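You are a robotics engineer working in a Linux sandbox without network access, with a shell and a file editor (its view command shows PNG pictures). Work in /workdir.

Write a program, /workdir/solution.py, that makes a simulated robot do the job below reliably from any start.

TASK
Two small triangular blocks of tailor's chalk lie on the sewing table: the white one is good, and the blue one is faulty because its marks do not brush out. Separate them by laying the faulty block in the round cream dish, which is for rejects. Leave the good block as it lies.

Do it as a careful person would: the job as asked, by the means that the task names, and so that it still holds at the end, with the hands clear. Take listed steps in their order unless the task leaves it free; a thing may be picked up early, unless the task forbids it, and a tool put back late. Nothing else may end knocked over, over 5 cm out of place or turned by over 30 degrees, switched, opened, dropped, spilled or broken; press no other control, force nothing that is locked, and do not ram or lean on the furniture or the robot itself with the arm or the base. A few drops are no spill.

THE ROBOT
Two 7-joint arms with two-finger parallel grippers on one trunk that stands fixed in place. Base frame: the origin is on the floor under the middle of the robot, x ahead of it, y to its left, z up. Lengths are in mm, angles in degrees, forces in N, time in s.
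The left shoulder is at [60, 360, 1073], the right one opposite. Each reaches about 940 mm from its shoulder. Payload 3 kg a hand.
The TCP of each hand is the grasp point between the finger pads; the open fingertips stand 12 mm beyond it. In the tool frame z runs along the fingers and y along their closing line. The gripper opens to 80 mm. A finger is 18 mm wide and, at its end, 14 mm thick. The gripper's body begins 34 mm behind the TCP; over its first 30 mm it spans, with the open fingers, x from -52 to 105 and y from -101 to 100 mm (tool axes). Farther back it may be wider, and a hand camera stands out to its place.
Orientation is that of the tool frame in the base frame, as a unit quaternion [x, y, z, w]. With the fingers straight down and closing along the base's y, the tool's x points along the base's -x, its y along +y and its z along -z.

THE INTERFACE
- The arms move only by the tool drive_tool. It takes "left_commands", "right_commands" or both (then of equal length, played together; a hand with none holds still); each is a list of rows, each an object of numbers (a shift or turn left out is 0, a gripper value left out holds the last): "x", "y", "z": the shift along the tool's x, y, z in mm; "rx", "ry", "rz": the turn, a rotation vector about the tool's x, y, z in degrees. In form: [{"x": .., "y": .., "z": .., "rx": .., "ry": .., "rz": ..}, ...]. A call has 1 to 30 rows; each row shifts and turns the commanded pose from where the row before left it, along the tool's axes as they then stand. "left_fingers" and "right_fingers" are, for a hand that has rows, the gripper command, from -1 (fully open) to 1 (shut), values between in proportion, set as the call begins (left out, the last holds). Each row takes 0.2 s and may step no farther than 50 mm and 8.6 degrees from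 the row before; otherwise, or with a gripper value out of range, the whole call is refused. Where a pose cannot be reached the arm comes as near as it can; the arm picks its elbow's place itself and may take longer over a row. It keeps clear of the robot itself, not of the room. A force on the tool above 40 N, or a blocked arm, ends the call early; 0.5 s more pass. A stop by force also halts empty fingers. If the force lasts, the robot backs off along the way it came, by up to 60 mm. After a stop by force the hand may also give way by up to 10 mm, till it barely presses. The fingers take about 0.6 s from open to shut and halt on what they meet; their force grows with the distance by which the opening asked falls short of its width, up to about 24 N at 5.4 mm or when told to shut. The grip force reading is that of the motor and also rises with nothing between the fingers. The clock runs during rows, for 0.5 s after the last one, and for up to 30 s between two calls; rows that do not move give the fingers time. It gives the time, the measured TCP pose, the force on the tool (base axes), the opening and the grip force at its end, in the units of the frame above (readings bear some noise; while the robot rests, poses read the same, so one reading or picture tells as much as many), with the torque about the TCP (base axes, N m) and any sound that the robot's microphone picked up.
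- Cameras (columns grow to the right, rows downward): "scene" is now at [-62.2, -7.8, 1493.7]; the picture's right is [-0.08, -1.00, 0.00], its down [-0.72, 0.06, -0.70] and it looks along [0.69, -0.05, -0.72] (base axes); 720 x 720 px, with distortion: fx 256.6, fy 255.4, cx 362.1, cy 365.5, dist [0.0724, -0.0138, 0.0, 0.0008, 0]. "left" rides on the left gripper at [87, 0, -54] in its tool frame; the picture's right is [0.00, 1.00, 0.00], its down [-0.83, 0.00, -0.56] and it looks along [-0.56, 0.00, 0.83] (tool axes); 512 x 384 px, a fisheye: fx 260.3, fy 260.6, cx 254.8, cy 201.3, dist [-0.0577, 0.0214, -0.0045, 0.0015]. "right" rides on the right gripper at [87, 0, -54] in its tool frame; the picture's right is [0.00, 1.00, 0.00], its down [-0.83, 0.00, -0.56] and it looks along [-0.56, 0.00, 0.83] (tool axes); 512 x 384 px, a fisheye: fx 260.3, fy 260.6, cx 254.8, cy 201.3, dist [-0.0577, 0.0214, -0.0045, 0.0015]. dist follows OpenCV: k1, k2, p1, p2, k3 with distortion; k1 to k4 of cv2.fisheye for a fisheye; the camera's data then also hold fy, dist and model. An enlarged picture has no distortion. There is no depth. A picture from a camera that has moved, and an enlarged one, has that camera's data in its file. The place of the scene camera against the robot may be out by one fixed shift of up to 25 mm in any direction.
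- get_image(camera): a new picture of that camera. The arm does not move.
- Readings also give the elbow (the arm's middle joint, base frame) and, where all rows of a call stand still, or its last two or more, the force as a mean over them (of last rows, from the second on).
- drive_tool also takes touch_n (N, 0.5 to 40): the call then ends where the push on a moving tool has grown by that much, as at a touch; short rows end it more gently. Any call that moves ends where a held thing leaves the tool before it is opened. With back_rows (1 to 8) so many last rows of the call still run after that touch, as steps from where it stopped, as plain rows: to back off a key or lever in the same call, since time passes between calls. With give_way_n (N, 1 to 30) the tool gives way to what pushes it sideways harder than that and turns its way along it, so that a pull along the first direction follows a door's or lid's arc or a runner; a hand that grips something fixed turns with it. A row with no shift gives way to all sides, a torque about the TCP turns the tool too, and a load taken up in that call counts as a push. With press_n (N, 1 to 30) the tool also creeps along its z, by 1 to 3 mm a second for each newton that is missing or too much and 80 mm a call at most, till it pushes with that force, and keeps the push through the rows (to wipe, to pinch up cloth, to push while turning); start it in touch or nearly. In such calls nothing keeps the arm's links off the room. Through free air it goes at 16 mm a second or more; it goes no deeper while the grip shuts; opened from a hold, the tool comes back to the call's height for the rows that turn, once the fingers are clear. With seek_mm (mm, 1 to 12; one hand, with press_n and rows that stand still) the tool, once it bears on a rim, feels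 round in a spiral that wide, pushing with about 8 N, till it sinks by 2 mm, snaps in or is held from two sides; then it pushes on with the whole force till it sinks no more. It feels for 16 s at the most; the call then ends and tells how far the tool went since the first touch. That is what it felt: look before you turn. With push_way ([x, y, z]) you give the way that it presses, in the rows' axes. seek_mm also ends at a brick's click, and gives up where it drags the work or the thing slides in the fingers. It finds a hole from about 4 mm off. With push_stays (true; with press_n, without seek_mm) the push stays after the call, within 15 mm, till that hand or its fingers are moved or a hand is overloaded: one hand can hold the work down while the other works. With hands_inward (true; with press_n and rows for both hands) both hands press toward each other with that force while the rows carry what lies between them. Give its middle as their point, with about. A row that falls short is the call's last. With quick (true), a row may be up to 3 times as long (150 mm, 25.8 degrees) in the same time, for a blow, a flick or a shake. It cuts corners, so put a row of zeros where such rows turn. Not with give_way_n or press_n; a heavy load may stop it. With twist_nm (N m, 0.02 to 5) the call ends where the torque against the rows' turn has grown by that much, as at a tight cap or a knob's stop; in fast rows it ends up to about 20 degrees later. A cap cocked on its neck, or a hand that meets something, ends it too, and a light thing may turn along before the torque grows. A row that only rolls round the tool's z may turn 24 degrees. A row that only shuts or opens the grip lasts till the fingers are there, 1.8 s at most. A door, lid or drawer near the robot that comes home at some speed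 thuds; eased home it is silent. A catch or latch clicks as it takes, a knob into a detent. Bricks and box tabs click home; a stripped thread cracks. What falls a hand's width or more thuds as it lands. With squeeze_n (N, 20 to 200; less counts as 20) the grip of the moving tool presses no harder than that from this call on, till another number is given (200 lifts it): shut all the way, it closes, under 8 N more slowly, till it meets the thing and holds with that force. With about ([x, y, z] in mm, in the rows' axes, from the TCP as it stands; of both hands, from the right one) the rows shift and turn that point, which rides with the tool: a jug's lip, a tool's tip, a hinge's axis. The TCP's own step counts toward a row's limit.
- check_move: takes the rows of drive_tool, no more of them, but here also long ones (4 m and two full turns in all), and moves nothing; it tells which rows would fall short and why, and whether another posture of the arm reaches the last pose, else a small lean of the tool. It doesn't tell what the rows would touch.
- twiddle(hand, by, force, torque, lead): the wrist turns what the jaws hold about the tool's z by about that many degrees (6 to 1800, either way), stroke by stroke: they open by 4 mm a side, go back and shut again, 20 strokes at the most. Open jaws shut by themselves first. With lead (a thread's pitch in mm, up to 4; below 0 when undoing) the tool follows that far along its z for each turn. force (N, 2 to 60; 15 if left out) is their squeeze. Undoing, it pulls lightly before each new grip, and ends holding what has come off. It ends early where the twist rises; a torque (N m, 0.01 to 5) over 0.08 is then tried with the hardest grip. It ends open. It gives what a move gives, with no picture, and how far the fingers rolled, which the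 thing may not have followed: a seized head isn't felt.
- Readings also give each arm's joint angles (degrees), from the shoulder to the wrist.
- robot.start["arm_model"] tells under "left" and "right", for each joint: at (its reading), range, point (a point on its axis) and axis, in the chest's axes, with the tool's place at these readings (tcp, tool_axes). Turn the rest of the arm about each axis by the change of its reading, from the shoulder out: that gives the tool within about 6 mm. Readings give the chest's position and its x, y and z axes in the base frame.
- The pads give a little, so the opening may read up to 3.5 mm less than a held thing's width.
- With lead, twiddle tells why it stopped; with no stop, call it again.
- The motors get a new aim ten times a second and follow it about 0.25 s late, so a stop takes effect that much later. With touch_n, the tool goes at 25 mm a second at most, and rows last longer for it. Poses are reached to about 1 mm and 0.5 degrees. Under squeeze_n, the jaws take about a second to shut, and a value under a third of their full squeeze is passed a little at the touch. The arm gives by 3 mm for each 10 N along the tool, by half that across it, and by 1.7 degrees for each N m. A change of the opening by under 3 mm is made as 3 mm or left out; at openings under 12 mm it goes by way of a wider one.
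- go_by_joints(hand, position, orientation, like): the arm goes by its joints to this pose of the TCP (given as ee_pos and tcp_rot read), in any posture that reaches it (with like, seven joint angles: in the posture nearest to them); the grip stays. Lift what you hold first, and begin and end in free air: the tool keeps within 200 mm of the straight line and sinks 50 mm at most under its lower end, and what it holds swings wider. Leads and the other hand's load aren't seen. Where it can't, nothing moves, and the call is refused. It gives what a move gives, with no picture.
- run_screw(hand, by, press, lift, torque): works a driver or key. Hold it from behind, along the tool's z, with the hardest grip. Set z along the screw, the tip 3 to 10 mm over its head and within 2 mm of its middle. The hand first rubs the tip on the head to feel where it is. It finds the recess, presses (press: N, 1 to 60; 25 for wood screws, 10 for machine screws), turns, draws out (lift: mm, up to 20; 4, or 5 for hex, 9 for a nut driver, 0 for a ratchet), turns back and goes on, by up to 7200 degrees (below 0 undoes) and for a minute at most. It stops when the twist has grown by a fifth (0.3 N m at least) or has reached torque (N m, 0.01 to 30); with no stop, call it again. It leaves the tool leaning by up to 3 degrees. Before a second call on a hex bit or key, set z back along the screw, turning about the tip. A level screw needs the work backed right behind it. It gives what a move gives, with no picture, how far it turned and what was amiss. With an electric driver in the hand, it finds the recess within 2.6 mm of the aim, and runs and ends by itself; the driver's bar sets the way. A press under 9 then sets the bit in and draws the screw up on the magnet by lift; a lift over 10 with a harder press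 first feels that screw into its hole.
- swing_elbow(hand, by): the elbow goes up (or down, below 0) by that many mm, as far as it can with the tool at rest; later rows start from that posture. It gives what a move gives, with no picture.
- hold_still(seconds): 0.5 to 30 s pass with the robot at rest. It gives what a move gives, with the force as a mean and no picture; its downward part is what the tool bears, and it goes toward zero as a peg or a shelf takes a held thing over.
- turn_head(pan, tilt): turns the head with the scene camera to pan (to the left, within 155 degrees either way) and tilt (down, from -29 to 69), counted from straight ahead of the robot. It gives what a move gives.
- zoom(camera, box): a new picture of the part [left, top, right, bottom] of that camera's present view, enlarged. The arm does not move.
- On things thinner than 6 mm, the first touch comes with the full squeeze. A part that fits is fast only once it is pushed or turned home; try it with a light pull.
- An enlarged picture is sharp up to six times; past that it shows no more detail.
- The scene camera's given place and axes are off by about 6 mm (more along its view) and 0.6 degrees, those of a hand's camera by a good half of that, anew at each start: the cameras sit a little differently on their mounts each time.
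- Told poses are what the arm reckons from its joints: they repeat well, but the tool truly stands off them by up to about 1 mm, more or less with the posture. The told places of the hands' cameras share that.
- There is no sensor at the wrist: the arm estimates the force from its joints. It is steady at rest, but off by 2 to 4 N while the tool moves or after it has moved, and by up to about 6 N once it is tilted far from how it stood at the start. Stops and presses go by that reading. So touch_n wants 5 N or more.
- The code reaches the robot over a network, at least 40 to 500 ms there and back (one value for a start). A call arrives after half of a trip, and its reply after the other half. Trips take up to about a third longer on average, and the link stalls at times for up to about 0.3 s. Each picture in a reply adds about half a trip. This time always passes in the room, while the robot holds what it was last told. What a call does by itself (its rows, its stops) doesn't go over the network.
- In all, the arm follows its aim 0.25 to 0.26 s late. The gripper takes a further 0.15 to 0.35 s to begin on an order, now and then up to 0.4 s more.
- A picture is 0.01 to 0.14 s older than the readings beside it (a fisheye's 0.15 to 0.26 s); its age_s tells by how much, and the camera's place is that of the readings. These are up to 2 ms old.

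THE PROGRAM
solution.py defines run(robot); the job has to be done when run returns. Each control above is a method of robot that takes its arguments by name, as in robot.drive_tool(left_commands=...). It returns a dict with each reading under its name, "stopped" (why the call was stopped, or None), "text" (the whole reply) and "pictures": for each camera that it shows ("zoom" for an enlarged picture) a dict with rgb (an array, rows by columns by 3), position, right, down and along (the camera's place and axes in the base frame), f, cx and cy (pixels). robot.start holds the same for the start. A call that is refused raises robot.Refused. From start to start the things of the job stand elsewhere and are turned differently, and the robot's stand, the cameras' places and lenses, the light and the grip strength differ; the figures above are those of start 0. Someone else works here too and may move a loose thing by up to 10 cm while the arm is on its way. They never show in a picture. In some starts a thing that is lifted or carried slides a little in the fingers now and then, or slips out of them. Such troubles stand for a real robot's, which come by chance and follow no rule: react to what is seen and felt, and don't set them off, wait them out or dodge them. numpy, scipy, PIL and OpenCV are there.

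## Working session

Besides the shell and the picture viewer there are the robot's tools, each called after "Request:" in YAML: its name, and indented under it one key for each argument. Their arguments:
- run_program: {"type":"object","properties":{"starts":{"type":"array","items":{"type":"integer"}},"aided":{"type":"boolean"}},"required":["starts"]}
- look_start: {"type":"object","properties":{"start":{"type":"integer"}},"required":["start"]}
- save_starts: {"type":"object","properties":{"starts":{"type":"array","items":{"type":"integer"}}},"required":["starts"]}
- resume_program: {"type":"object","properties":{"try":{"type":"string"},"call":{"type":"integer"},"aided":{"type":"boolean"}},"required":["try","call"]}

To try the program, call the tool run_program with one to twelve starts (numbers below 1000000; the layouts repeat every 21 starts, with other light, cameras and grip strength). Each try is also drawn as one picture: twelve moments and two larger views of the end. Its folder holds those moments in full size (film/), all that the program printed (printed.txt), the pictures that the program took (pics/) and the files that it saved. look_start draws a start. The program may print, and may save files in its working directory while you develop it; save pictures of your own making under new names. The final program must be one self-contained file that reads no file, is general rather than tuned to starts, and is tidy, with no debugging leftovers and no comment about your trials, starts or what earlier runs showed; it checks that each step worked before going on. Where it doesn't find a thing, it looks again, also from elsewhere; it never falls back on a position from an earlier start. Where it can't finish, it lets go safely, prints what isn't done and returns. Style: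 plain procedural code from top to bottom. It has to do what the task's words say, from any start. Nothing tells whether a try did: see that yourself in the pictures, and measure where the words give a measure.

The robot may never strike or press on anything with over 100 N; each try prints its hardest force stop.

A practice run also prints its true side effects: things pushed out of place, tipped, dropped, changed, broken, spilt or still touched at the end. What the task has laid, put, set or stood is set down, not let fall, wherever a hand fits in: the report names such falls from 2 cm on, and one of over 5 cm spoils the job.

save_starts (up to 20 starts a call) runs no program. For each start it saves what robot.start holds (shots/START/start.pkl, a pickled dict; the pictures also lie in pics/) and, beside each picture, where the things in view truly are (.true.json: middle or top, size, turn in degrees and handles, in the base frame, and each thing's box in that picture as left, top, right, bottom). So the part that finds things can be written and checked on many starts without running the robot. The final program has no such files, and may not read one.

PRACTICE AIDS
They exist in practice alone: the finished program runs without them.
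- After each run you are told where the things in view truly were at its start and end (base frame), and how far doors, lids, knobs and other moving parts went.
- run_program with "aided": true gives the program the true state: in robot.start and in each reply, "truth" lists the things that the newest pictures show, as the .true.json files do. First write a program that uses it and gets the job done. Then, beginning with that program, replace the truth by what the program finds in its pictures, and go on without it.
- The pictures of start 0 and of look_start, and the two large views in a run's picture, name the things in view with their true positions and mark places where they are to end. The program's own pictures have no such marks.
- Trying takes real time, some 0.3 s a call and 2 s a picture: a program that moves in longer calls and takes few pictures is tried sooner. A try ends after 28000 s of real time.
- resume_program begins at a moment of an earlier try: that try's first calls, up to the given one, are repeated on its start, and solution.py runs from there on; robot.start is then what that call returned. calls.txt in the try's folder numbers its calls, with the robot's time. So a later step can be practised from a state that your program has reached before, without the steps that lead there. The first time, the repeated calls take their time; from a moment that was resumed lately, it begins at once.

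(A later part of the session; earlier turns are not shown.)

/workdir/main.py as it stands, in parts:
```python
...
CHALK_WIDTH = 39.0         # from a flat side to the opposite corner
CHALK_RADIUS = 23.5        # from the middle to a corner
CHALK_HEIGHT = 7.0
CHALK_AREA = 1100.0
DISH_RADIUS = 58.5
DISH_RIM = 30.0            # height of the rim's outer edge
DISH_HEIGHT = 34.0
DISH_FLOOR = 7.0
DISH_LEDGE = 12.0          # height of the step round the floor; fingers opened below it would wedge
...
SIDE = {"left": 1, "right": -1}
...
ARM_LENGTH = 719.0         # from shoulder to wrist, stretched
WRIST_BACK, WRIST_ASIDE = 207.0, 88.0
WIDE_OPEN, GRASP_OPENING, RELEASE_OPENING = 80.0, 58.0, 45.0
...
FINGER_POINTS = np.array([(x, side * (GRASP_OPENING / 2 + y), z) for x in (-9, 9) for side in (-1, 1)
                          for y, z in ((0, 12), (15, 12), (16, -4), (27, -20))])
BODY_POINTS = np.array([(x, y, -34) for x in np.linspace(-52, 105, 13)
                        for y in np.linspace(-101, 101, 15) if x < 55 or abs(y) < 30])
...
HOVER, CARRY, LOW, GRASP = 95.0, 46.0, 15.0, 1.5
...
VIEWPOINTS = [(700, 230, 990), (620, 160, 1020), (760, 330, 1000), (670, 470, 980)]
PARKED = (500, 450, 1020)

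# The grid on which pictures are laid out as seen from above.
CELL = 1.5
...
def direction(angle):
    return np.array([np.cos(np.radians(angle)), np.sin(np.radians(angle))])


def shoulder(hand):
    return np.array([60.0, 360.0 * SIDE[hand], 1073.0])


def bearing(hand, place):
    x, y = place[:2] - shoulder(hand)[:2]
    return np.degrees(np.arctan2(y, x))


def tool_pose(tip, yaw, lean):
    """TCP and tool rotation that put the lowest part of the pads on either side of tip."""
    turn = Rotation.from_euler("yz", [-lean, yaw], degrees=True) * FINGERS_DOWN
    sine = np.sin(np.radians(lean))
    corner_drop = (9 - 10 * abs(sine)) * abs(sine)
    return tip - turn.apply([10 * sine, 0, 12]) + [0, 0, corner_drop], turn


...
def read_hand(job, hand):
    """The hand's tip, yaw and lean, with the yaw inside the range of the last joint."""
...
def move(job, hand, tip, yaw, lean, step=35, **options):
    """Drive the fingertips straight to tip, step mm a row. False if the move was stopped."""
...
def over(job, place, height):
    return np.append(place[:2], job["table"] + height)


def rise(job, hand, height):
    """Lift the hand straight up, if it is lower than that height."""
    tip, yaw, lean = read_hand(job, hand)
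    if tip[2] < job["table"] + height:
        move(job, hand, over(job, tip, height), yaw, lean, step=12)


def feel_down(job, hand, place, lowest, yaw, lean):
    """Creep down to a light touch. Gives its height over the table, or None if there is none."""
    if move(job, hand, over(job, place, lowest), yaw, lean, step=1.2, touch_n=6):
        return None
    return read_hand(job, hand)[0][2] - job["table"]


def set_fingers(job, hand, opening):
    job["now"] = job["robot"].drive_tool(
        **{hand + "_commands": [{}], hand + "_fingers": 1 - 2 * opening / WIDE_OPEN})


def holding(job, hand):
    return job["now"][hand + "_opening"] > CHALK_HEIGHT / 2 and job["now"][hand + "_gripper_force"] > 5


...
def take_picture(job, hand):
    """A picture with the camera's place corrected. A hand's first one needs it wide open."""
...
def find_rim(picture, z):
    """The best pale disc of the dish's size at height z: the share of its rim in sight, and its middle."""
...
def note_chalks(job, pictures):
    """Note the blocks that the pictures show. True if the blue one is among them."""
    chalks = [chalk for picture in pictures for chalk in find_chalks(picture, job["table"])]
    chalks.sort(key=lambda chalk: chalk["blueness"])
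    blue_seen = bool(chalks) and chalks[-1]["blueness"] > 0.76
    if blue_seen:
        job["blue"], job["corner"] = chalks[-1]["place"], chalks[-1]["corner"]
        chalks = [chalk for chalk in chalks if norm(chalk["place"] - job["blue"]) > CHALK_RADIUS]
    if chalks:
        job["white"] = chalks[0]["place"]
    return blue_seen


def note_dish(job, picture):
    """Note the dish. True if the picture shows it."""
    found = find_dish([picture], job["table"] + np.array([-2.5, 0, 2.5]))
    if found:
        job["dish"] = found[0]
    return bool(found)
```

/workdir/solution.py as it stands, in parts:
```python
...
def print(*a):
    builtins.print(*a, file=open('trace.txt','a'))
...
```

View /workdir/dev/b.png

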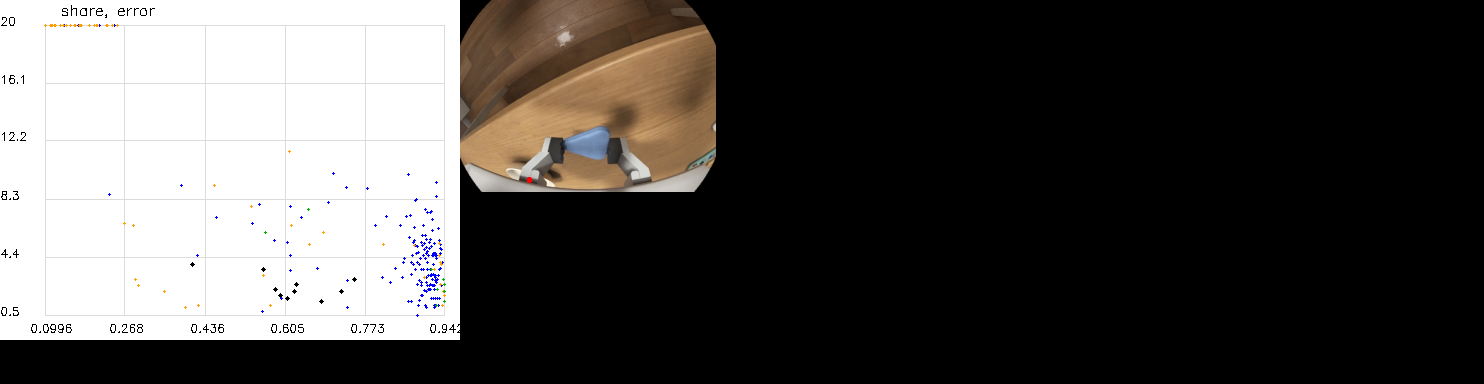

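```bash
cd /workdir; python3 - <<'E'
s=open('main.py').read()
s=s.replace("DISH_RADIUS = 58.5","DISH_RADIUS = 59.0").replace("DISH_RIM = 30.0 ","DISH_RIM = 29.0 ")
s=s.replace('''# The grid on which''','''# What counts as seen.
MIN_RIM_SHARE = 0.36
MIN_BLUENESS = 0.76

# What passing the block from hand to hand is worth, in degrees of lean.
RELAY_COST = 30.0

# The grid on which''').replace('["blueness"] > 0.76','["blueness"] > MIN_BLUENESS')
s=s[:s.index('def note_dish')]+'''def note_dish(job, pictures):
    """Note the dish. True if the pictures show it."""
    share, middle = max((find_rim(picture, job["table"] + DISH_RIM + slack)
                         for picture in pictures for slack in (0, -2.5, 2.5)), key=lambda disc: disc[0])
    if share > MIN_RIM_SHARE:
        job["dish"] = middle
    return share > MIN_RIM_SHARE


def note_table(job, pictures):
    """Note the table's height, from how large the dish looks. True if the pictures show the dish."""
    share, rough, picture = max(((find_rim(picture, z + DISH_RIM)[0], z, picture)
                                 for picture in pictures for z in range(640, 880, 20)), key=lambda fit: fit[0])
    if share > MIN_RIM_SHARE:
        heights = rough + np.arange(-28, 29, 4)
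        shares = np.array([find_rim(picture, z + DISH_RIM)[0] for z in heights])
        job["table"] = np.average(heights, weights=np.maximum(shares - 0.85 * shares.max(), 0))
    return share > MIN_RIM_SHARE


def send_to(job, hand, tip):
    """Send an empty hand to a place high over its own side."""
    move(job, hand, np.multiply(tip, [1, SIDE[hand], 1]), 0, 0, **{hand + "_fingers": -1})


def survey(job):
    """Look down with both hands, from one viewpoint after another. True if block and dish were seen."""
    blue_seen = dish_seen = False
    for viewpoint in VIEWPOINTS:
        for hand in sorted(SIDE, key=lambda name: SIDE[name] * job["now"][name + "_ee_pos"][1]):
            send_to(job, hand, viewpoint)
        pictures = [take_picture(job, hand) for hand in SIDE]
        if "table" in job or note_table(job, pictures):
            dish_seen |= note_dish(job, pictures)
            blue_seen |= note_chalks(job, pictures)
        if blue_seen and dish_seen and "white" in job:
            break
    return blue_seen and dish_seen


def in_dish(job):
    return norm(job["blue"] - job["dish"]) < DISH_RADIUS - CHALK_WIDTH / 2


# ---------------------------------------------------------------- planning

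def other(hand):
    return "left" if hand == "right" else "right"


def gap_to(job, thing, radius, height, points):
    """Least distance from the points to an upright cylinder round a thing that was seen."""
    if thing not in job:
        return np.inf
    beside = norm(points[:, :2] - job[thing], axis=1) - radius
    return np.maximum(beside, points[:, 2] - job["table"] - height).min()


def pose_cost(job, hand, place, height, yaw, lean):
    """How awkward a pose is: stretched, twisted or close to things. Infinite if it won't do."""
    tcp, turn = tool_pose(over(job, place, height), yaw, lean)
    x, y, z = turn.inv().apply(tcp - shoulder(hand))
    spare_reach = ARM_LENGTH - np.hypot(np.hypot(x, y) - WRIST_ASIDE, z - WRIST_BACK)
    twist = (yaw - bearing(hand, place)) * SIDE[hand]
    if spare_reach < 4 or not -200 < twist < 105:
        return np.inf
    body, fingers = tcp + turn.apply(BODY_POINTS), tcp + turn.apply(FINGER_POINTS)
    gaps = [body[:, 2].min() - job["table"] - 5, gap_to(job, "dish", DISH_RADIUS, DISH_HEIGHT, body)]
    if height == 0:
        gaps += [gap_to(job, "dish", DISH_RADIUS, DISH_HEIGHT, fingers),
                 gap_to(job, "white", CHALK_RADIUS, 2 * CHALK_HEIGHT, fingers)]
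    if min(gaps) < 0:
        return np.inf
    return abs(twist) / 8 + max(0, 18 - spare_reach) + 2 * max(0, 12 - min(gaps))


def best_pose(job, hand, place, height, yaws, level=0):
    """Cost, yaw and lean of the easiest pose, preferring the lean at which the block is level."""
    return min((pose_cost(job, hand, place, height, yaw, lean) + abs(lean - level), yaw, lean)
               for yaw in yaws for lean in range(-30, 31, 3))


def grasp_pose(job, hand):
    """The best pose with one finger at a corner of the block and the other at the opposite side."""
    return best_pose(job, hand, job["blue"], 0, (job["corner"] + 90) % 60 + np.arange(-300, 300, 60))


def set_down_pose(job, hand, place, floor, level=0):
    return best_pose(job, hand, place, floor, bearing(hand, place) + np.arange(-180, 181, 45), level)


def delivery_costs(job, hand):
    """Costs of taking the block to the dish with this hand, and of passing it to the other."""
    direct, relayed = (set_down_pose(job, name, job["dish"], DISH_FLOOR)[0] for name in (hand, other(hand)))
    return direct, relayed + RELAY_COST


def choose_hand(job):
    costs = {hand: grasp_pose(job, hand)[0] + min(delivery_costs(job, hand)) for hand in SIDE}
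    hand = min(costs, key=costs.get)
    return hand if np.isfinite(costs[hand]) else None


def destination(job, hand):
    """Place and floor height for the held block: the dish, or else bare table that both hands reach."""
    direct, relayed = delivery_costs(job, hand)
    if direct < relayed:
        return job["dish"], DISH_FLOOR
    spots = [over(job, (x, y), 0)[None] for x in (700, 740, 660) for y in (0, -40, 40, -80, 80)]
    room = [min(gap_to(job, "dish", DISH_RADIUS, 0, spot), gap_to(job, "white", CHALK_RADIUS, 0, spot), 65)
            for spot in spots]
    return spots[np.argmax(room)][0, :2], 0


def route(job, start, end):
    """Waypoints that lead past the white block instead of over it."""
    length = norm(end - start)
    if "white" in job and length > CHALK_WIDTH:
        along = (end - start) / length
        across = np.array([-along[1], along[0]])
        ahead, aside = np.array([along, across]) @ (job["white"] - start)
        if 0 < ahead < length and abs(aside) < 50:
            return [job["white"] - np.copysign(65, aside) * across, end]
    return [end]


# ---------------------------------------------------------------- the job

def grasp_place(job, yaw):
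    """Halfway between the corner and the flat side on which the fingers close."""
    toward_corner = np.cos(np.radians(3 * (yaw + 90 - job["corner"])))
    return job["blue"] + (CHALK_RADIUS - CHALK_WIDTH / 2) * toward_corner * direction(yaw + 90)


def sees_block_near(job, hand, place):
    """Look with this hand and note what shows. True if the blue block lies by that place."""
    pictures = [take_picture(job, hand)]
    note_dish(job, pictures)
    return note_chalks(job, pictures) and norm(job["blue"] - place) < 15


def pick_up(job, hand):
    """Pinch the blue block off the table. True if it is in the hand, at carrying height."""
    _, yaw, lean = grasp_pose(job, hand)
    move(job, hand, over(job, job["blue"], HOVER), yaw, lean)
    set_fingers(job, hand, GRASP_OPENING)
    if not sees_block_near(job, hand, job["blue"]):
        return False

    cost, yaw, lean = grasp_pose(job, hand)
    place = grasp_place(job, yaw)
    if not (np.isfinite(cost)
            and move(job, hand, over(job, place, CARRY), yaw, lean, step=15)
            and move(job, hand, over(job, place, LOW), yaw, lean, step=4, touch_n=7)
            and sees_block_near(job, hand, place)):
        return False

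    touch = feel_down(job, hand, place, -LOW, yaw, lean)
    if touch is None:
        return False
    job["table"] += touch
    move(job, hand, over(job, place, GRASP), yaw, lean)
    if sees_block_near(job, hand, place):
        if norm(grasp_place(job, yaw) - place) > 3.5:
            move(job, hand, over(job, grasp_place(job, yaw), GRASP), yaw, lean, step=3)
        set_fingers(job, hand, 0)
        if abs(job["now"][hand + "_opening"] - CHALK_WIDTH) < 5:
            rise(job, hand, CARRY)
            return holding(job, hand)
        set_fingers(job, hand, GRASP_OPENING)
    job["table"] -= touch  # without a grip, nothing shows that it was the table that was touched
    return False


def carry(job, hand, place, floor, level):
    """Carry the block, just clear of the dish's rim, to above a place. True if it is still held."""
    _, yaw, lean = set_down_pose(job, hand, place, floor, level)
    height = CARRY + CHALK_RADIUS * abs(np.sin(np.radians(lean - level)))
    for waypoint in route(job, read_hand(job, hand)[0][:2], place):
        if holding(job, hand):
            move(job, hand, over(job, waypoint, height), yaw, lean, step=20)
    return holding(job, hand)


def set_down(job, hand, place, floor, insist):
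    """Lower the block till it touches, and let go.

    The hand keeps it if nothing is there or, unless it insists, if the touch comes too early.
    """
    _, yaw, lean = read_hand(job, hand)
    if move(job, hand, over(job, place, floor + LOW), yaw, lean, step=4, touch_n=7):
        touch = feel_down(job, hand, place, floor - 5, yaw, lean)
    else:
        touch = read_hand(job, hand)[0][2] - job["table"]
    if holding(job, hand) and touch is not None and (insist or touch < floor + LOW):
        rise(job, hand, max(touch + 2, DISH_LEDGE + 2.5) if floor else touch + 0.5)
        set_fingers(job, hand, RELEASE_OPENING)
    rise(job, hand, CARRY)


def deliver(job, hand):
    """Take the held block to its destination, or back where it lay if that can't be done."""
    origin, _, level = read_hand(job, hand)
    lowered_before = False
    for _ in range(5):
        place, floor = destination(job, hand)
        if not carry(job, hand, place, floor, level):
            return
        pictures = [take_picture(job, hand)]
        note_chalks(job, pictures)
        if not note_dish(job, pictures) and floor:
            rise(job, hand, 2 * HOVER)
            if note_dish(job, [take_picture(job, name) for name in SIDE]):
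                continue
            break
        latest, floor = destination(job, hand)
        if norm(latest - place) < 10 and carry(job, hand, latest, floor, level):
            set_down(job, hand, latest, floor, insist=lowered_before)
            lowered_before = True
    if carry(job, hand, origin[:2], 0, level):
        set_down(job, hand, origin[:2], 0, insist=True)


def reject_blue_block(job):
    """Gives None once the blue block is seen in the dish, or else what went wrong."""
    for _ in range(10):
        if not survey(job):
            return "the blue block or the dish can't be found"
        if in_dish(job):
            return None
        hand = choose_hand(job)
        if hand is None:
            return "neither hand can get at the blue block or the dish"
        send_to(job, other(hand), PARKED)
        if pick_up(job, hand):
            deliver(job, hand)
        rise(job, hand, HOVER)
    return "the blue block could not be brought into the dish"


def run(robot):
    job = {"robot": robot, "now": robot.start, "offsets": {}}
    trouble = reject_blue_block(job)
    print(f"Not done: {trouble}." if trouble else "Done: the blue block lies in the dish.")
'''
open('main.py','w').write(s)
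E
cat > dev/trace.py <<'E'


def _wrap(name):
    f=globals()[name]
    def g(job,*a,**k):
        r=f(job,*a,**k); n=job['now']
        fmt=lambda v: 'pics' if isinstance(v,list) and v and isinstance(v[0],dict) else v if isinstance(v,(str,bool,type(None))) else np.round(np.hstack([v]).astype(float),1).tolist()
        x=''
        if name in('move','set_fingers'): x=(fmt(np.hstack(read_hand(job,a[0]))),n[a[0]+'_opening'],(n['stopped'] or '')[:75])
        if name.startswith('note'): x={q:fmt(job[q]) for q in {'note_dish':['dish'],'note_table':['table'],'note_chalks':['blue','corner','white']}[name] if q in job}
        if name=='set_fingers' and 'truth' in n: x=(x,[(t['centre'],t['tilt']) for t in n['truth'][:2]])
        with open('trace.txt','a') as o: print(n['t'],name,*map(fmt,a),'=>',fmt(r),x,file=o)
        return r
    globals()[name]=g
for _n in('move','set_fingers','note_dish','note_chalks','note_table','pick_up','choose_hand','feel_down','deliver'): _wrap(_n)
E
cat main.py dev/trace.py > solution.py; python3 -c "import solution"
```

```text
(no output)
```

Request:
run_program:
  starts: [105,108,109,110,112,113,114,115]

```text
start 105: the program ran to its end; ended at 47 s after 29 calls; force stops 0; side effects: none; picture: runs/009_start105/film.png
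truly, at the start (base frame, mm): tailor chalk middle [738.0, 92.0, 753.0], turned -41.0 degrees; button dish middle [702.0, -117.0, 767.0], turned -16.0 degrees; tailor chalk middle [855.0, -9.0, 753.0], turned -113.0 degrees; pen cap middle [914.0, -367.0, 757.0], turned -18.0 degrees; felt pen middle [932.0, -309.0, 756.0], turned -18.0 degrees
truly, at the end (base frame, mm): tailor chalk middle [703.0, -120.0, 760.0], turned -37.0 degrees; button dish middle [702.0, -118.0, 767.0], turned -17.0 degrees; tailor chalk middle [855.0, -9.0, 753.0], turned -113.0 degrees; felt pen middle [932.0, -309.0, 756.0], turned -18.0 degrees; pen cap middle [914.0, -367.0, 757.0], turned -18.0 degrees; stitch length dial middle [1094.0, -141.0, 984.0], turned to 100.0 degrees (shut 0.0, open 200.0); stitch selector dial middle [1093.0, -172.0, 904.0], turned to 60.0 degrees (shut 0.0, open 180.0); reverse lever middle [1095.0, -124.0, 910.0], slid to -0.0 (shut 0.0, open 20.0); fabric swatch middle [989.0, 408.0, 750.0], its own corners [[906.0, 451.0, 750.0], [912.0, 363.0, 750.0], [1071.0, 366.0, 750.0], [1065.0, 455.0, 750.0]], 100% lying open; bobbin middle [1059.0, 232.0, 760.0], turned -90.0 degrees; empty bobbin middle [1059.0, 280.0, 760.0], turned -90.0 degrees; empty bobbin middle [1059.0, 328.0, 760.0], turned -90.0 degrees
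truly, parts that move: stitch length dial turns from 0 (shut) to 200 (open) degrees: 100 at the start, 100 to 100 on the way, 100 at the end; stitch selector dial turns from 0 (shut) to 180 (open) degrees: 60 at the start, 60 to 60 on the way, 60 at the end; reverse lever slides from 0 (shut) to 20 (open) mm: -0 at the start, -0 to -0 on the way, -0 at the end; bobbin cover slides from 0 (shut) to 32 (open) mm: 0 at the start, 0 to 0 on the way, 0 at the end; accessory drawer slides from 0 (shut) to 95 (open) mm: 0 at the start, 0 to 0 on the way, 0 at the end; presser foot slides from 0 (shut) to 9 (open) mm: 8 at the start, 8 to 8 on the way, 8 at the end
Done: the blue block lies in the dish.

start 108: the program ran to its end; ended at 68 s after 41 calls; force stops 0; side effects: none; picture: runs/009_start108/film.png
truly, at the start (base frame, mm): tailor chalk middle [641.0, 40.0, 753.0], turned -28.0 degrees; button dish middle [725.0, -272.0, 767.0], turned -12.0 degrees; tailor chalk middle [740.0, 261.0, 753.0], turned -113.0 degrees
truly, at the end (base frame, mm): tailor chalk middle [728.0, -265.0, 760.0], turned -53.0 degrees; button dish middle [725.0, -272.0, 767.0], turned -12.0 degrees; tailor chalk middle [740.0, 261.0, 753.0], turned -113.0 degrees; pen cap middle [864.0, -317.0, 757.0], turned -18.0 degrees; felt pen middle [882.0, -258.0, 756.0], turned -18.0 degrees; stitch length dial middle [1044.0, -91.0, 984.0], turned to 100.0 degrees (shut 0.0, open 200.0); stitch selector dial middle [1043.0, -122.0, 904.0], turned to 60.0 degrees (shut 0.0, open 180.0); reverse lever middle [1045.0, -74.0, 910.0], slid to -0.0 (shut 0.0, open 20.0); bobbin middle [1009.0, 283.0, 760.0], turned -90.0 degrees; empty bobbin middle [1009.0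, 330.0, 760.0], turned -90.0 degrees; lint brush middle [1011.0, -300.0, 754.0], turned 10.0 degrees; bobbin cover middle [1053.0, 140.0, 822.0], slid to 0.0 (shut 0.0, open 32.0); sewing pedal middle [959.0, -460.0, 787.0], turned to -0.0 degrees (shut 0.0, open 12.0); fabric swatch middle [939.0, 458.0, 750.0], its own corners [[856.0, 501.0, 750.0], [862.0, 413.0, 750.0], [1021.0, 417.0, 750.0], [1015.0, 505.0, 750.0]], 100% lying open; handwheel middle [1117.0, -203.0, 987.0], turned to -0.0 degrees (shut 0.0, open 360.0); empty bobbin middle [1009.0, 378.0, 760.0], turned -90.0 degrees
truly, parts that move: bobbin cover slides from 0 (shut) to 32 (open) mm: 0 at the start, 0 to 0 on the way, 0 at the end; presser foot slides from 0 (shut) to 9 (open) mm: 8 at the start, 8 to 8 on the way, 8 at the end; stitch length dial turns from 0 (shut) to 200 (open) degrees: 100 at the start, 100 to 100 on the way, 100 at the end; stitch selector dial turns from 0 (shut) to 180 (open) degrees: 60 at the start, 60 to 60 on the way, 60 at the end; sewing pedal turns from 0 (shut) to 12 (open) degrees: -0 at the start, -0 to -0 on the way, -0 at the end; handwheel turns from 0 (shut) to 360 (open) degrees: -0 at the start, -0 to -0 on the way, -0 at the end; reverse lever slides from 0 (shut) to 20 (open) mm: -0 at the start, -0 to -0 on the way, -0 at the end; power switch slides from 0 (shut) to 9 (open) mm: -0 at the start, -0 to -0 on the way, -0 at the end
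Done: the blue block lies in the dish.

start 109: the program ran to its end; ended at 60 s after 29 calls; force stops 0; side effects: none; picture: runs/009_start109/film.png
truly, at the start (base frame, mm): tailor chalk middle [704.0, 143.0, 753.0], turned -143.0 degrees; button dish middle [807.0, -273.0, 767.0], turned -93.0 degrees; tailor chalk middle [718.0, 460.0, 753.0], turned -84.0 degrees
truly, at the end (base frame, mm): tailor chalk middle [808.0, -272.0, 760.0], turned -175.0 degrees; button dish middle [807.0, -273.0, 767.0], turned -93.0 degrees; tailor chalk middle [718.0, 460.0, 753.0], turned -84.0 degrees; pen cap middle [914.0, -267.0, 757.0], turned -18.0 degrees; felt pen middle [932.0, -208.0, 756.0], turned -18.0 degrees; sewing pedal middle [1009.0, -410.0, 787.0], turned to -0.0 degrees (shut 0.0, open 12.0); foot control middle [1010.0, -410.0, 763.0], turned -90.0 degrees; stitch selector dial middle [1093.0, -72.0, 904.0], turned to 60.0 degrees (shut 0.0, open 180.0); stitch length dial middle [1094.0, -41.0, 984.0], turned to 100.0 degrees (shut 0.0, open 200.0); lint brush middle [1061.0, -250.0, 754.0], turned 10.0 degrees; bobbin cover middle [1103.0, 190.0, 822.0], slid to 0.0 (shut 0.0, open 32.0); bobbin middle [1059.0, 333.0, 760.0], turned -90.0 degrees
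truly, parts that move: bobbin cover slides from 0 (shut) to 32 (open) mm: 0 at the start, 0 to 0 on the way, 0 at the end; sewing pedal turns from 0 (shut) to 12 (open) degrees: -0 at the start, -0 to -0 on the way, -0 at the end; stitch selector dial turns from 0 (shut) to 180 (open) degrees: 60 at the start, 60 to 60 on the way, 60 at the end; stitch length dial turns from 0 (shut) to 200 (open) degrees: 100 at the start, 100 to 100 on the way, 100 at the end; reverse lever slides from 0 (shut) to 20 (open) mm: -0 at the start, -0 to -0 on the way, -0 at the end; accessory drawer slides from 0 (shut) to 95 (open) mm: 0 at the start, 0 to 0 on the way, 0 at the end; handwheel turns from 0 (shut) to 360 (open) degrees: -0 at the start, -0 to -0 on the way, -0 at the end
Done: the blue block lies in the dish.

start 110: the program ran to its end; ended at 56 s after 29 calls; force stops 0; side effects: none; picture: runs/009_start110/film.png
truly, at the start (base frame, mm): tailor chalk middle [698.0, 172.0, 753.0], turned -162.0 degrees; button dish middle [741.0, -3.0, 767.0], turned 151.0 degrees; tailor chalk middle [786.0, 196.0, 753.0], turned 33.0 degrees; pen cap middle [914.0, -317.0, 757.0], turned -18.0 degrees
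truly, at the end (base frame, mm): tailor chalk middle [742.0, -11.0, 760.0], turned -148.0 degrees; button dish middle [741.0, -3.0, 767.0], turned 151.0 degrees; tailor chalk middle [786.0, 196.0, 753.0], turned 33.0 degrees; pen cap middle [914.0, -317.0, 757.0], turned -18.0 degrees; felt pen middle [932.0, -259.0, 756.0], turned -18.0 degrees; stitch length dial middle [1094.0, -91.0, 984.0], turned to 100.0 degrees (shut 0.0, open 200.0); stitch selector dial middle [1093.0, -122.0, 904.0], turned to 60.0 degrees (shut 0.0, open 180.0); reverse lever middle [1095.0, -74.0, 910.0], slid to -0.0 (shut 0.0, open 20.0); bobbin middle [1059.0, 282.0, 760.0], turned -90.0 degrees; thread tension dial middle [1121.0, 104.0, 1020.0], turned to 41.1 degrees (shut 0.0, open 110.0); sewing pedal middle [1009.0, -460.0, 787.0], turned to -0.0 degrees (shut 0.0, open 12.0); empty bobbin middle [1059.0, 330.0, 760.0], turned -90.0 degrees; stitch width dial middle [1121.0, -94.0, 1020.0], turned to 0.0 degrees (shut 0.0, open 88.0); fabric swatch middle [989.0, 458.0, 750.0], its own corners [[906.0, 501.0, 750.0], [912.0, 413.0, 750.0], [1071.0, 416.0, 750.0], [1065.0, 505.0, 750.0]], 100% lying open; lint brush middle [1061.0, -300.0, 754.0], turned 10.0 degrees
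truly, parts that move: thread tension dial turns from 0 (shut) to 110 (open) degrees: 41.1 at the start, 41.1 to 41.1 on the way, 41.1 at the end; stitch length dial turns from 0 (shut) to 200 (open) degrees: 100 at the start, 100 to 100 on the way, 100 at the end; stitch selector dial turns from 0 (shut) to 180 (open) degrees: 60 at the start, 60 to 60 on the way, 60 at the end; reverse lever slides from 0 (shut) to 20 (open) mm: -0 at the start, -0 to -0 on the way, -0 at the end; sewing pedal turns from 0 (shut) to 12 (open) degrees: -0 at the start, -0 to -0 on the way, -0 at the end; stitch width dial turns from 0 (shut) to 88 (open) degrees: 0 at the start, 0 to 0 on the way, 0 at the end; bobbin cover slides from 0 (shut) to 32 (open) mm: 0 at the start, 0 to 0 on the way, 0 at the end; accessory drawer slides from 0 (shut) to 95 (open) mm: 0 at the start, 0 to 0 on the way, 0 at the end
Done: the blue block lies in the dish.

start 112: the program ran to its end; ended at 49 s after 29 calls; force stops 0; side effects: none; picture: runs/009_start112/film.png
truly, at the start (base frame, mm): tailor chalk middle [696.0, 8.0, 753.0], turned -169.0 degrees; button dish middle [745.0, -346.0, 767.0], turned 69.0 degrees; tailor chalk middle [867.0, 368.0, 753.0], turned 111.0 degrees
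truly, at the end (base frame, mm): tailor chalk middle [745.0, -346.0, 760.0], turned -179.0 degrees; button dish middle [745.0, -345.0, 767.0], turned 69.0 degrees; tailor chalk middle [867.0, 368.0, 753.0], turned 111.0 degrees; felt pen middle [932.0, -308.0, 756.0], turned -18.0 degrees; pen cap middle [914.0, -367.0, 757.0], turned -18.0 degrees; stitch length dial middle [1094.0, -141.0, 984.0], turned to 100.0 degrees (shut 0.0, open 200.0); stitch selector dial middle [1093.0, -172.0, 904.0], turned to 60.0 degrees (shut 0.0, open 180.0); fabric swatch middle [989.0, 408.0, 750.0], its own corners [[906.0, 451.0, 750.0], [912.0, 363.0, 750.0], [1071.0, 367.0, 750.0], [1065.0, 455.0, 750.0]], 100% lying open; bobbin middle [1059.0, 233.0, 760.0], turned -90.0 degrees; empty bobbin middle [1059.0, 280.0, 760.0], turned -90.0 degrees; empty bobbin middle [1059.0, 328.0, 760.0], turned -90.0 degrees
truly, parts that move: stitch length dial turns from 0 (shut) to 200 (open) degrees: 100 at the start, 100 to 100 on the way, 100 at the end; stitch selector dial turns from 0 (shut) to 180 (open) degrees: 60 at the start, 60 to 60 on the way, 60 at the end; reverse lever slides from 0 (shut) to 20 (open) mm: -0 at the start, -0 to -0 on the way, -0 at the end; bobbin cover slides from 0 (shut) to 32 (open) mm: 0 at the start, 0 to 0 on the way, 0 at the end; accessory drawer slides from 0 (shut) to 95 (open) mm: 0 at the start, 0 to 0 on the way, 0 at the end; sewing pedal turns from 0 (shut) to 12 (open) degrees: -0 at the start, -0 to -0 on the way, -0 at the end
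Done: the blue block lies in the dish.

start 113: the program ran to its end; ended at 66 s after 41 calls; force stops 0; side effects: none; picture: runs/009_start113/film.png
truly, at the start (base frame, mm): tailor chalk middle [620.0, 256.0, 753.0], turned 84.0 degrees; button dish middle [789.0, 100.0, 767.0], turned 166.0 degrees; tailor chalk middle [738.0, 339.0, 753.0], turned -48.0 degrees
truly, at the end (base frame, mm): tailor chalk middle [786.0, 95.0, 760.0], turned 100.0 degrees; button dish middle [788.0, 100.0, 767.0], turned 166.0 degrees; tailor chalk middle [738.0, 339.0, 753.0], turned -48.0 degrees; pen cap middle [864.0, -267.0, 757.0], turned -18.0 degrees; felt pen middle [882.0, -208.0, 756.0], turned -18.0 degrees; sewing pedal middle [959.0, -410.0, 787.0], turned to -0.0 degrees (shut 0.0, open 12.0); stitch selector dial middle [1043.0, -72.0, 904.0], turned to 60.0 degrees (shut 0.0, open 180.0); stitch length dial middle [1044.0, -41.0, 984.0], turned to 100.0 degrees (shut 0.0, open 200.0); bobbin cover middle [1053.0, 190.0, 822.0], slid to 0.0 (shut 0.0, open 32.0); foot control middle [960.0, -410.0, 763.0], turned -90.0 degrees; lint brush middle [1011.0, -250.0, 754.0], turned 10.0 degrees; bobbin middle [1009.0, 333.0, 760.0], turned -90.0 degrees; reverse lever middle [1045.0, -24.0, 910.0], slid to -0.0 (shut 0.0, open 20.0); needle bar middle [1101.0, 189.0, 884.0], slid to 0.0 (shut 0.0, open 26.0); empty bobbin middle [1009.0, 380.0, 760.0], turned -90.0 degrees; handwheel middle [1117.0, -153.0, 987.0], turned to -0.0 degrees (shut 0.0, open 360.0)
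truly, parts that move: sewing pedal turns from 0 (shut) to 12 (open) degrees: -0 at the start, -0 to -0 on the way, -0 at the end; stitch selector dial turns from 0 (shut) to 180 (open) degrees: 60 at the start, 60 to 60 on the way, 60 at the end; stitch length dial turns from 0 (shut) to 200 (open) degrees: 100 at the start, 100 to 100 on the way, 100 at the end; reverse lever slides from 0 (shut) to 20 (open) mm: -0 at the start, -0 to -0 on the way, -0 at the end; bobbin cover slides from 0 (shut) to 32 (open) mm: 0 at the start, 0 to 0 on the way, 0 at the end; presser foot slides from 0 (shut) to 9 (open) mm: 8 at the start, 8 to 8 on the way, 8 at the end; needle bar slides from 0 (shut) to 26 (open) mm: 0 at the start, 0 to 0 on the way, 0 at the end; power switch slides from 0 (shut) to 9 (open) mm: -0 at the start, -0 to -0 on the way, -0 at the end
Done: the blue block lies in the dish.

start 114: the program ran to its end; ended at 91 s after 54 calls; force stops 0; side effects: none; picture: runs/009_start114/film.png
truly, at the start (base frame, mm): tailor chalk middle [662.0, 314.0, 753.0], turned -67.0 degrees; button dish middle [786.0, -131.0, 767.0], turned -125.0 degrees; tailor chalk middle [857.0, 304.0, 753.0], turned -88.0 degrees
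truly, at the end (base frame, mm): tailor chalk middle [792.0, -136.0, 760.0], turned -103.0 degrees; button dish middle [786.0, -131.0, 767.0], turned -125.0 degrees; tailor chalk middle [857.0, 304.0, 753.0], turned -88.0 degrees; pen cap middle [914.0, -317.0, 757.0], turned -18.0 degrees; felt pen middle [932.0, -258.0, 756.0], turned -18.0 degrees; stitch length dial middle [1094.0, -91.0, 984.0], turned to 100.0 degrees (shut 0.0, open 200.0); stitch selector dial middle [1093.0, -122.0, 904.0], turned to 60.0 degrees (shut 0.0, open 180.0); reverse lever middle [1095.0, -74.0, 910.0], slid to -0.0 (shut 0.0, open 20.0); bobbin middle [1059.0, 283.0, 760.0], turned -90.0 degrees; sewing pedal middle [1009.0, -460.0, 787.0], turned to -0.0 degrees (shut 0.0, open 12.0); empty bobbin middle [1059.0, 330.0, 760.0], turned -90.0 degrees; fabric swatch middle [989.0, 458.0, 750.0], its own corners [[906.0, 501.0, 750.0], [912.0, 413.0, 750.0], [1071.0, 417.0, 750.0], [1065.0, 505.0, 750.0]], 100% lying open; lint brush middle [1061.0, -300.0, 754.0], turned 10.0 degrees
truly, parts that move: stitch length dial turns from 0 (shut) to 200 (open) degrees: 100 at the start, 100 to 100 on the way, 100 at the end; stitch selector dial turns from 0 (shut) to 180 (open) degrees: 60 at the start, 60 to 60 on the way, 60 at the end; reverse lever slides from 0 (shut) to 20 (open) mm: -0 at the start, -0 to -0 on the way, -0 at the end; sewing pedal turns from 0 (shut) to 12 (open) degrees: -0 at the start, -0 to -0 on the way, -0 at the end; bobbin cover slides from 0 (shut) to 32 (open) mm: 0 at the start, 0 to 0 on the way, 0 at the end; accessory drawer slides from 0 (shut) to 95 (open) mm: 0 at the start, 0 to 0 on the way, 0 at the end; handwheel turns from 0 (shut) to 360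 (open) degrees: -0 at the start, -0 to -0 on the way, -0 at the end
Done: the blue block lies in the dish.

start 115: the program ran to its end; ended at 261 s after 102 calls; force stops 0; side effects: none; picture: runs/009_start115/film.png
truly, at the start (base frame, mm): tailor chalk middle [795.0, 84.0, 753.0], turned 40.0 degrees; button dish middle [702.0, -128.0, 767.0], turned -70.0 degrees; tailor chalk middle [779.0, -10.0, 753.0], turned -102.0 degrees; pen cap middle [864.0, -317.0, 757.0], turned -18.0 degrees; felt pen middle [882.0, -259.0, 756.0], turned -18.0 degrees
truly, at the end (base frame, mm): tailor chalk middle [870.0, 31.0, 753.0], turned 38.0 degrees; button dish middle [702.0, -128.0, 767.0], turned -70.0 degrees; tailor chalk middle [779.0, -10.0, 753.0], turned -102.0 degrees; reverse lever middle [1045.0, -74.0, 910.0], slid to -0.0 (shut 0.0, open 20.0); bobbin cover middle [1053.0, 140.0, 822.0], slid to 0.0 (shut 0.0, open 32.0); accessory drawer middle [1079.0, 24.0, 778.0], slid to 0.0 (shut 0.0, open 95.0); bobbin middle [1067.0, 140.0, 814.0], turned -90.0 degrees; stitch selector dial middle [1043.0, -122.0, 904.0], turned to 60.0 degrees (shut 0.0, open 180.0); stitch length dial middle [1044.0, -91.0, 984.0], turned to 100.0 degrees (shut 0.0, open 200.0); sewing machine middle [1113.0, -1.0, 902.0], turned -90.0 degrees; needle position dial middle [1071.0, 17.0, 1020.0], turned to 24.0 degrees (shut 0.0, open 48.0); needle bar middle [1101.0, 139.0, 884.0], slid to 0.0 (shut 0.0, open 26.0); feed dog middle [1106.0, 140.0, 822.0], slid to -0.0 (shut -3.0, open 3.0); thread tension dial middle [1071.0, 104.0, 1020.0], turned to 41.1 degrees (shut 0.0, open 110.0); presser foot middle [1113.0, 140.0, 855.0], slid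 to 8.0 (shut 0.0, open 9.0); stitch width dial middle [1071.0, -94.0, 1020.0], turned to 0.0 degrees (shut 0.0, open 88.0)
truly, parts that move: thread tension dial turns from 0 (shut) to 110 (open) degrees: 41.1 at the start, 41.1 to 41.1 on the way, 41.1 at the end; bobbin cover slides from 0 (shut) to 32 (open) mm: 0 at the start, 0 to 0 on the way, 0 at the end; needle bar slides from 0 (shut) to 26 (open) mm: 0 at the start, 0 to 0 on the way, 0 at the end; needle position dial turns from 0 (shut) to 48 (open) degrees: 24 at the start, 24 to 24 on the way, 24 at the end; stitch length dial turns from 0 (shut) to 200 (open) degrees: 100 at the start, 100 to 100 on the way, 100 at the end; stitch selector dial turns from 0 (shut) to 180 (open) degrees: 60 at the start, 60 to 60 on the way, 60 at the end; reverse lever slides from 0 (shut) to 20 (open) mm: -0 at the start, -0 to -0 on the way, -0 at the end; stitch width dial turns from 0 (shut) to 88 (open) degrees: 0 at the start, 0 to 0 on the way, 0 at the end
Not done: the blue block could not be brought into the dish.
```

```bash
cd /workdir; sed -n '3,36p' runs/009_start115/trace.txt | grep -v "990.0\]\|1020.0\]" | cut -c1-210; grep -h "note_table\|feel_down" runs/009*/trace.txt | sed 's/.*=>//' | tr '\n' ' '; for s in 108 113; do echo; grep "note_chalks\|pick_up\|held" runs/009_start$s/trace.txt | head -5| cut -c1-90; done
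```

```text
4.1 note_table pics => [1.0] {'table': [752.1]}
4.1 note_dish pics => [1.0] {'dish': [700.5, -125.5]}
4.1 note_chalks pics => [1.0] {'blue': [792.5, 81.5], 'corner': [10.0], 'white': [774.1, -8.0]}
4.1 choose_hand => left 
13.8 move left [792.5, 81.5, 847.1] [-20.0] [0.0] => True ([793.1, 81.1, 847.1, -20.0, -0.0], 79.9, '')
15.4 set_fingers left [58.0] => None ([793.2, 81.4, 847.4, -19.9, 0.1], 58.1, '')
15.4 note_dish pics => [1.0] {'dish': [700.5, -127.0]}
15.4 note_chalks pics => [1.0] {'blue': [793.0, 82.9], 'corner': [10.8], 'white': [771.6, -6.3]}
18.2 move left [791.6, 79.1, 798.1] [-19.2] [0.0] => True ([791.5, 79.3, 798.2, -19.5, 0.2], 58.1, '')
20.9 move left [791.6, 79.1, 767.1] [-19.2] [0.0] => True ([791.7, 79.2, 767.1, -18.9, 0.1], 58.1, '')
20.9 note_dish pics => [0.0] {'dish': [700.5, -127.0]}
20.9 note_chalks pics => [1.0] {'blue': [862.9, 32.1], 'corner': [9.2], 'white': [771.3, -4.6]}
20.9 pick_up left => False 
24.4 move left [791.7, 79.2, 847.1] [-18.9] [0.1] => True ([791.9, 79.0, 846.5, -18.9, 0.1], 58.1, '')
29.9 note_dish pics => [1.0] {'dish': [700.5, -127.0]}
29.9 note_chalks pics => [1.0] {'blue': [865.6, 29.0], 'corner': [9.1], 'white': [770.5, -8.2]}
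29.9 choose_hand => left 
41.7 move left [865.6, 29.0, 847.1] [-200.9] [-30.0] => True ([867.4, 30.1, 847.0, -200.8, -30.1], 79.9, '')
43.0 set_fingers left [58.0] => None ([867.2, 29.7, 847.2, -200.8, -30.1], 58.1, '')
43.0 note_dish pics => [1.0] {'dish': [706.5, -130.0]}
43.0 note_chalks pics => [1.0] {'blue': [875.4, 26.4], 'corner': [8.8], 'white': [770.5, -8.2]}
43.0 pick_up left => False 
55.3 note_dish pics => [1.0] {'dish': [700.5, -127.0]}
55.3 note_chalks pics => [1.0] {'blue': [865.5, 29.3], 'corner': [9.2], 'white': [770.4, -8.0]}
55.3 choose_hand => left 
68.2 move left [865.5, 29.3, 847.1] [-200.8] [-30.0] => True ([865.2, 29.4, 846.6, -200.7, -29.7], 79.9, '')
69.7 set_fingers left [58.0] => None ([865.2, 29.4, 846.6, -200.7, -29.7], 58.1, '')
 [1.0] {'table': [750.5]}  [-0.5]   [9.2]   [1.0] {'table': [749.3]}  [1.3]   [8.5]   [1.0] {'table': [750.2]}  [0.1]   [10.7]   [1.0] {'table': [748.0]}  [2.5]   [10.3]   [1.0] {'table': [747.8]}  [2.2]   [8.0]   [1.0] {'table': [751.9]}  [-1.3]   [8.2]   [1.0] {'table': [748.7]}  [1.8]   [0.9]   [-0.2]   [8.4]   [1.0] {'table': [752.1]} 
5.1 note_chalks pics => [1.0] {'blue': [637.4, 37.7], 'corner': [-58.5], 'white': [737.1, 
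14.9 note_chalks pics => [1.0] {'blue': [637.4, 36.7], 'corner': [-58.5], 'white': [737.1,
19.2 note_chalks pics => False {'blue': [637.4, 36.7], 'corner': [-58.5], 'white': [737.1,
19.2 pick_up right => False 
27.1 note_chalks pics => [1.0] {'blue': [723.6, -8.9], 'corner': [-51.8], 'white': [736.9,

5.2 note_chalks pics => [1.0] {'blue': [623.6, 255.1], 'corner': [53.9], 'white': [734.8, 
14.0 note_chalks pics => [1.0] {'blue': [622.5, 256.7], 'corner': [53.9], 'white': [733.9,
18.3 note_chalks pics => [0.0] {'blue': [622.5, 256.7], 'corner': [53.9], 'white': [733.2,
18.3 pick_up left => False 
25.5 note_chalks pics => [1.0] {'blue': [643.2, 195.8], 'corner': [48.5], 'white': [734.9,
```

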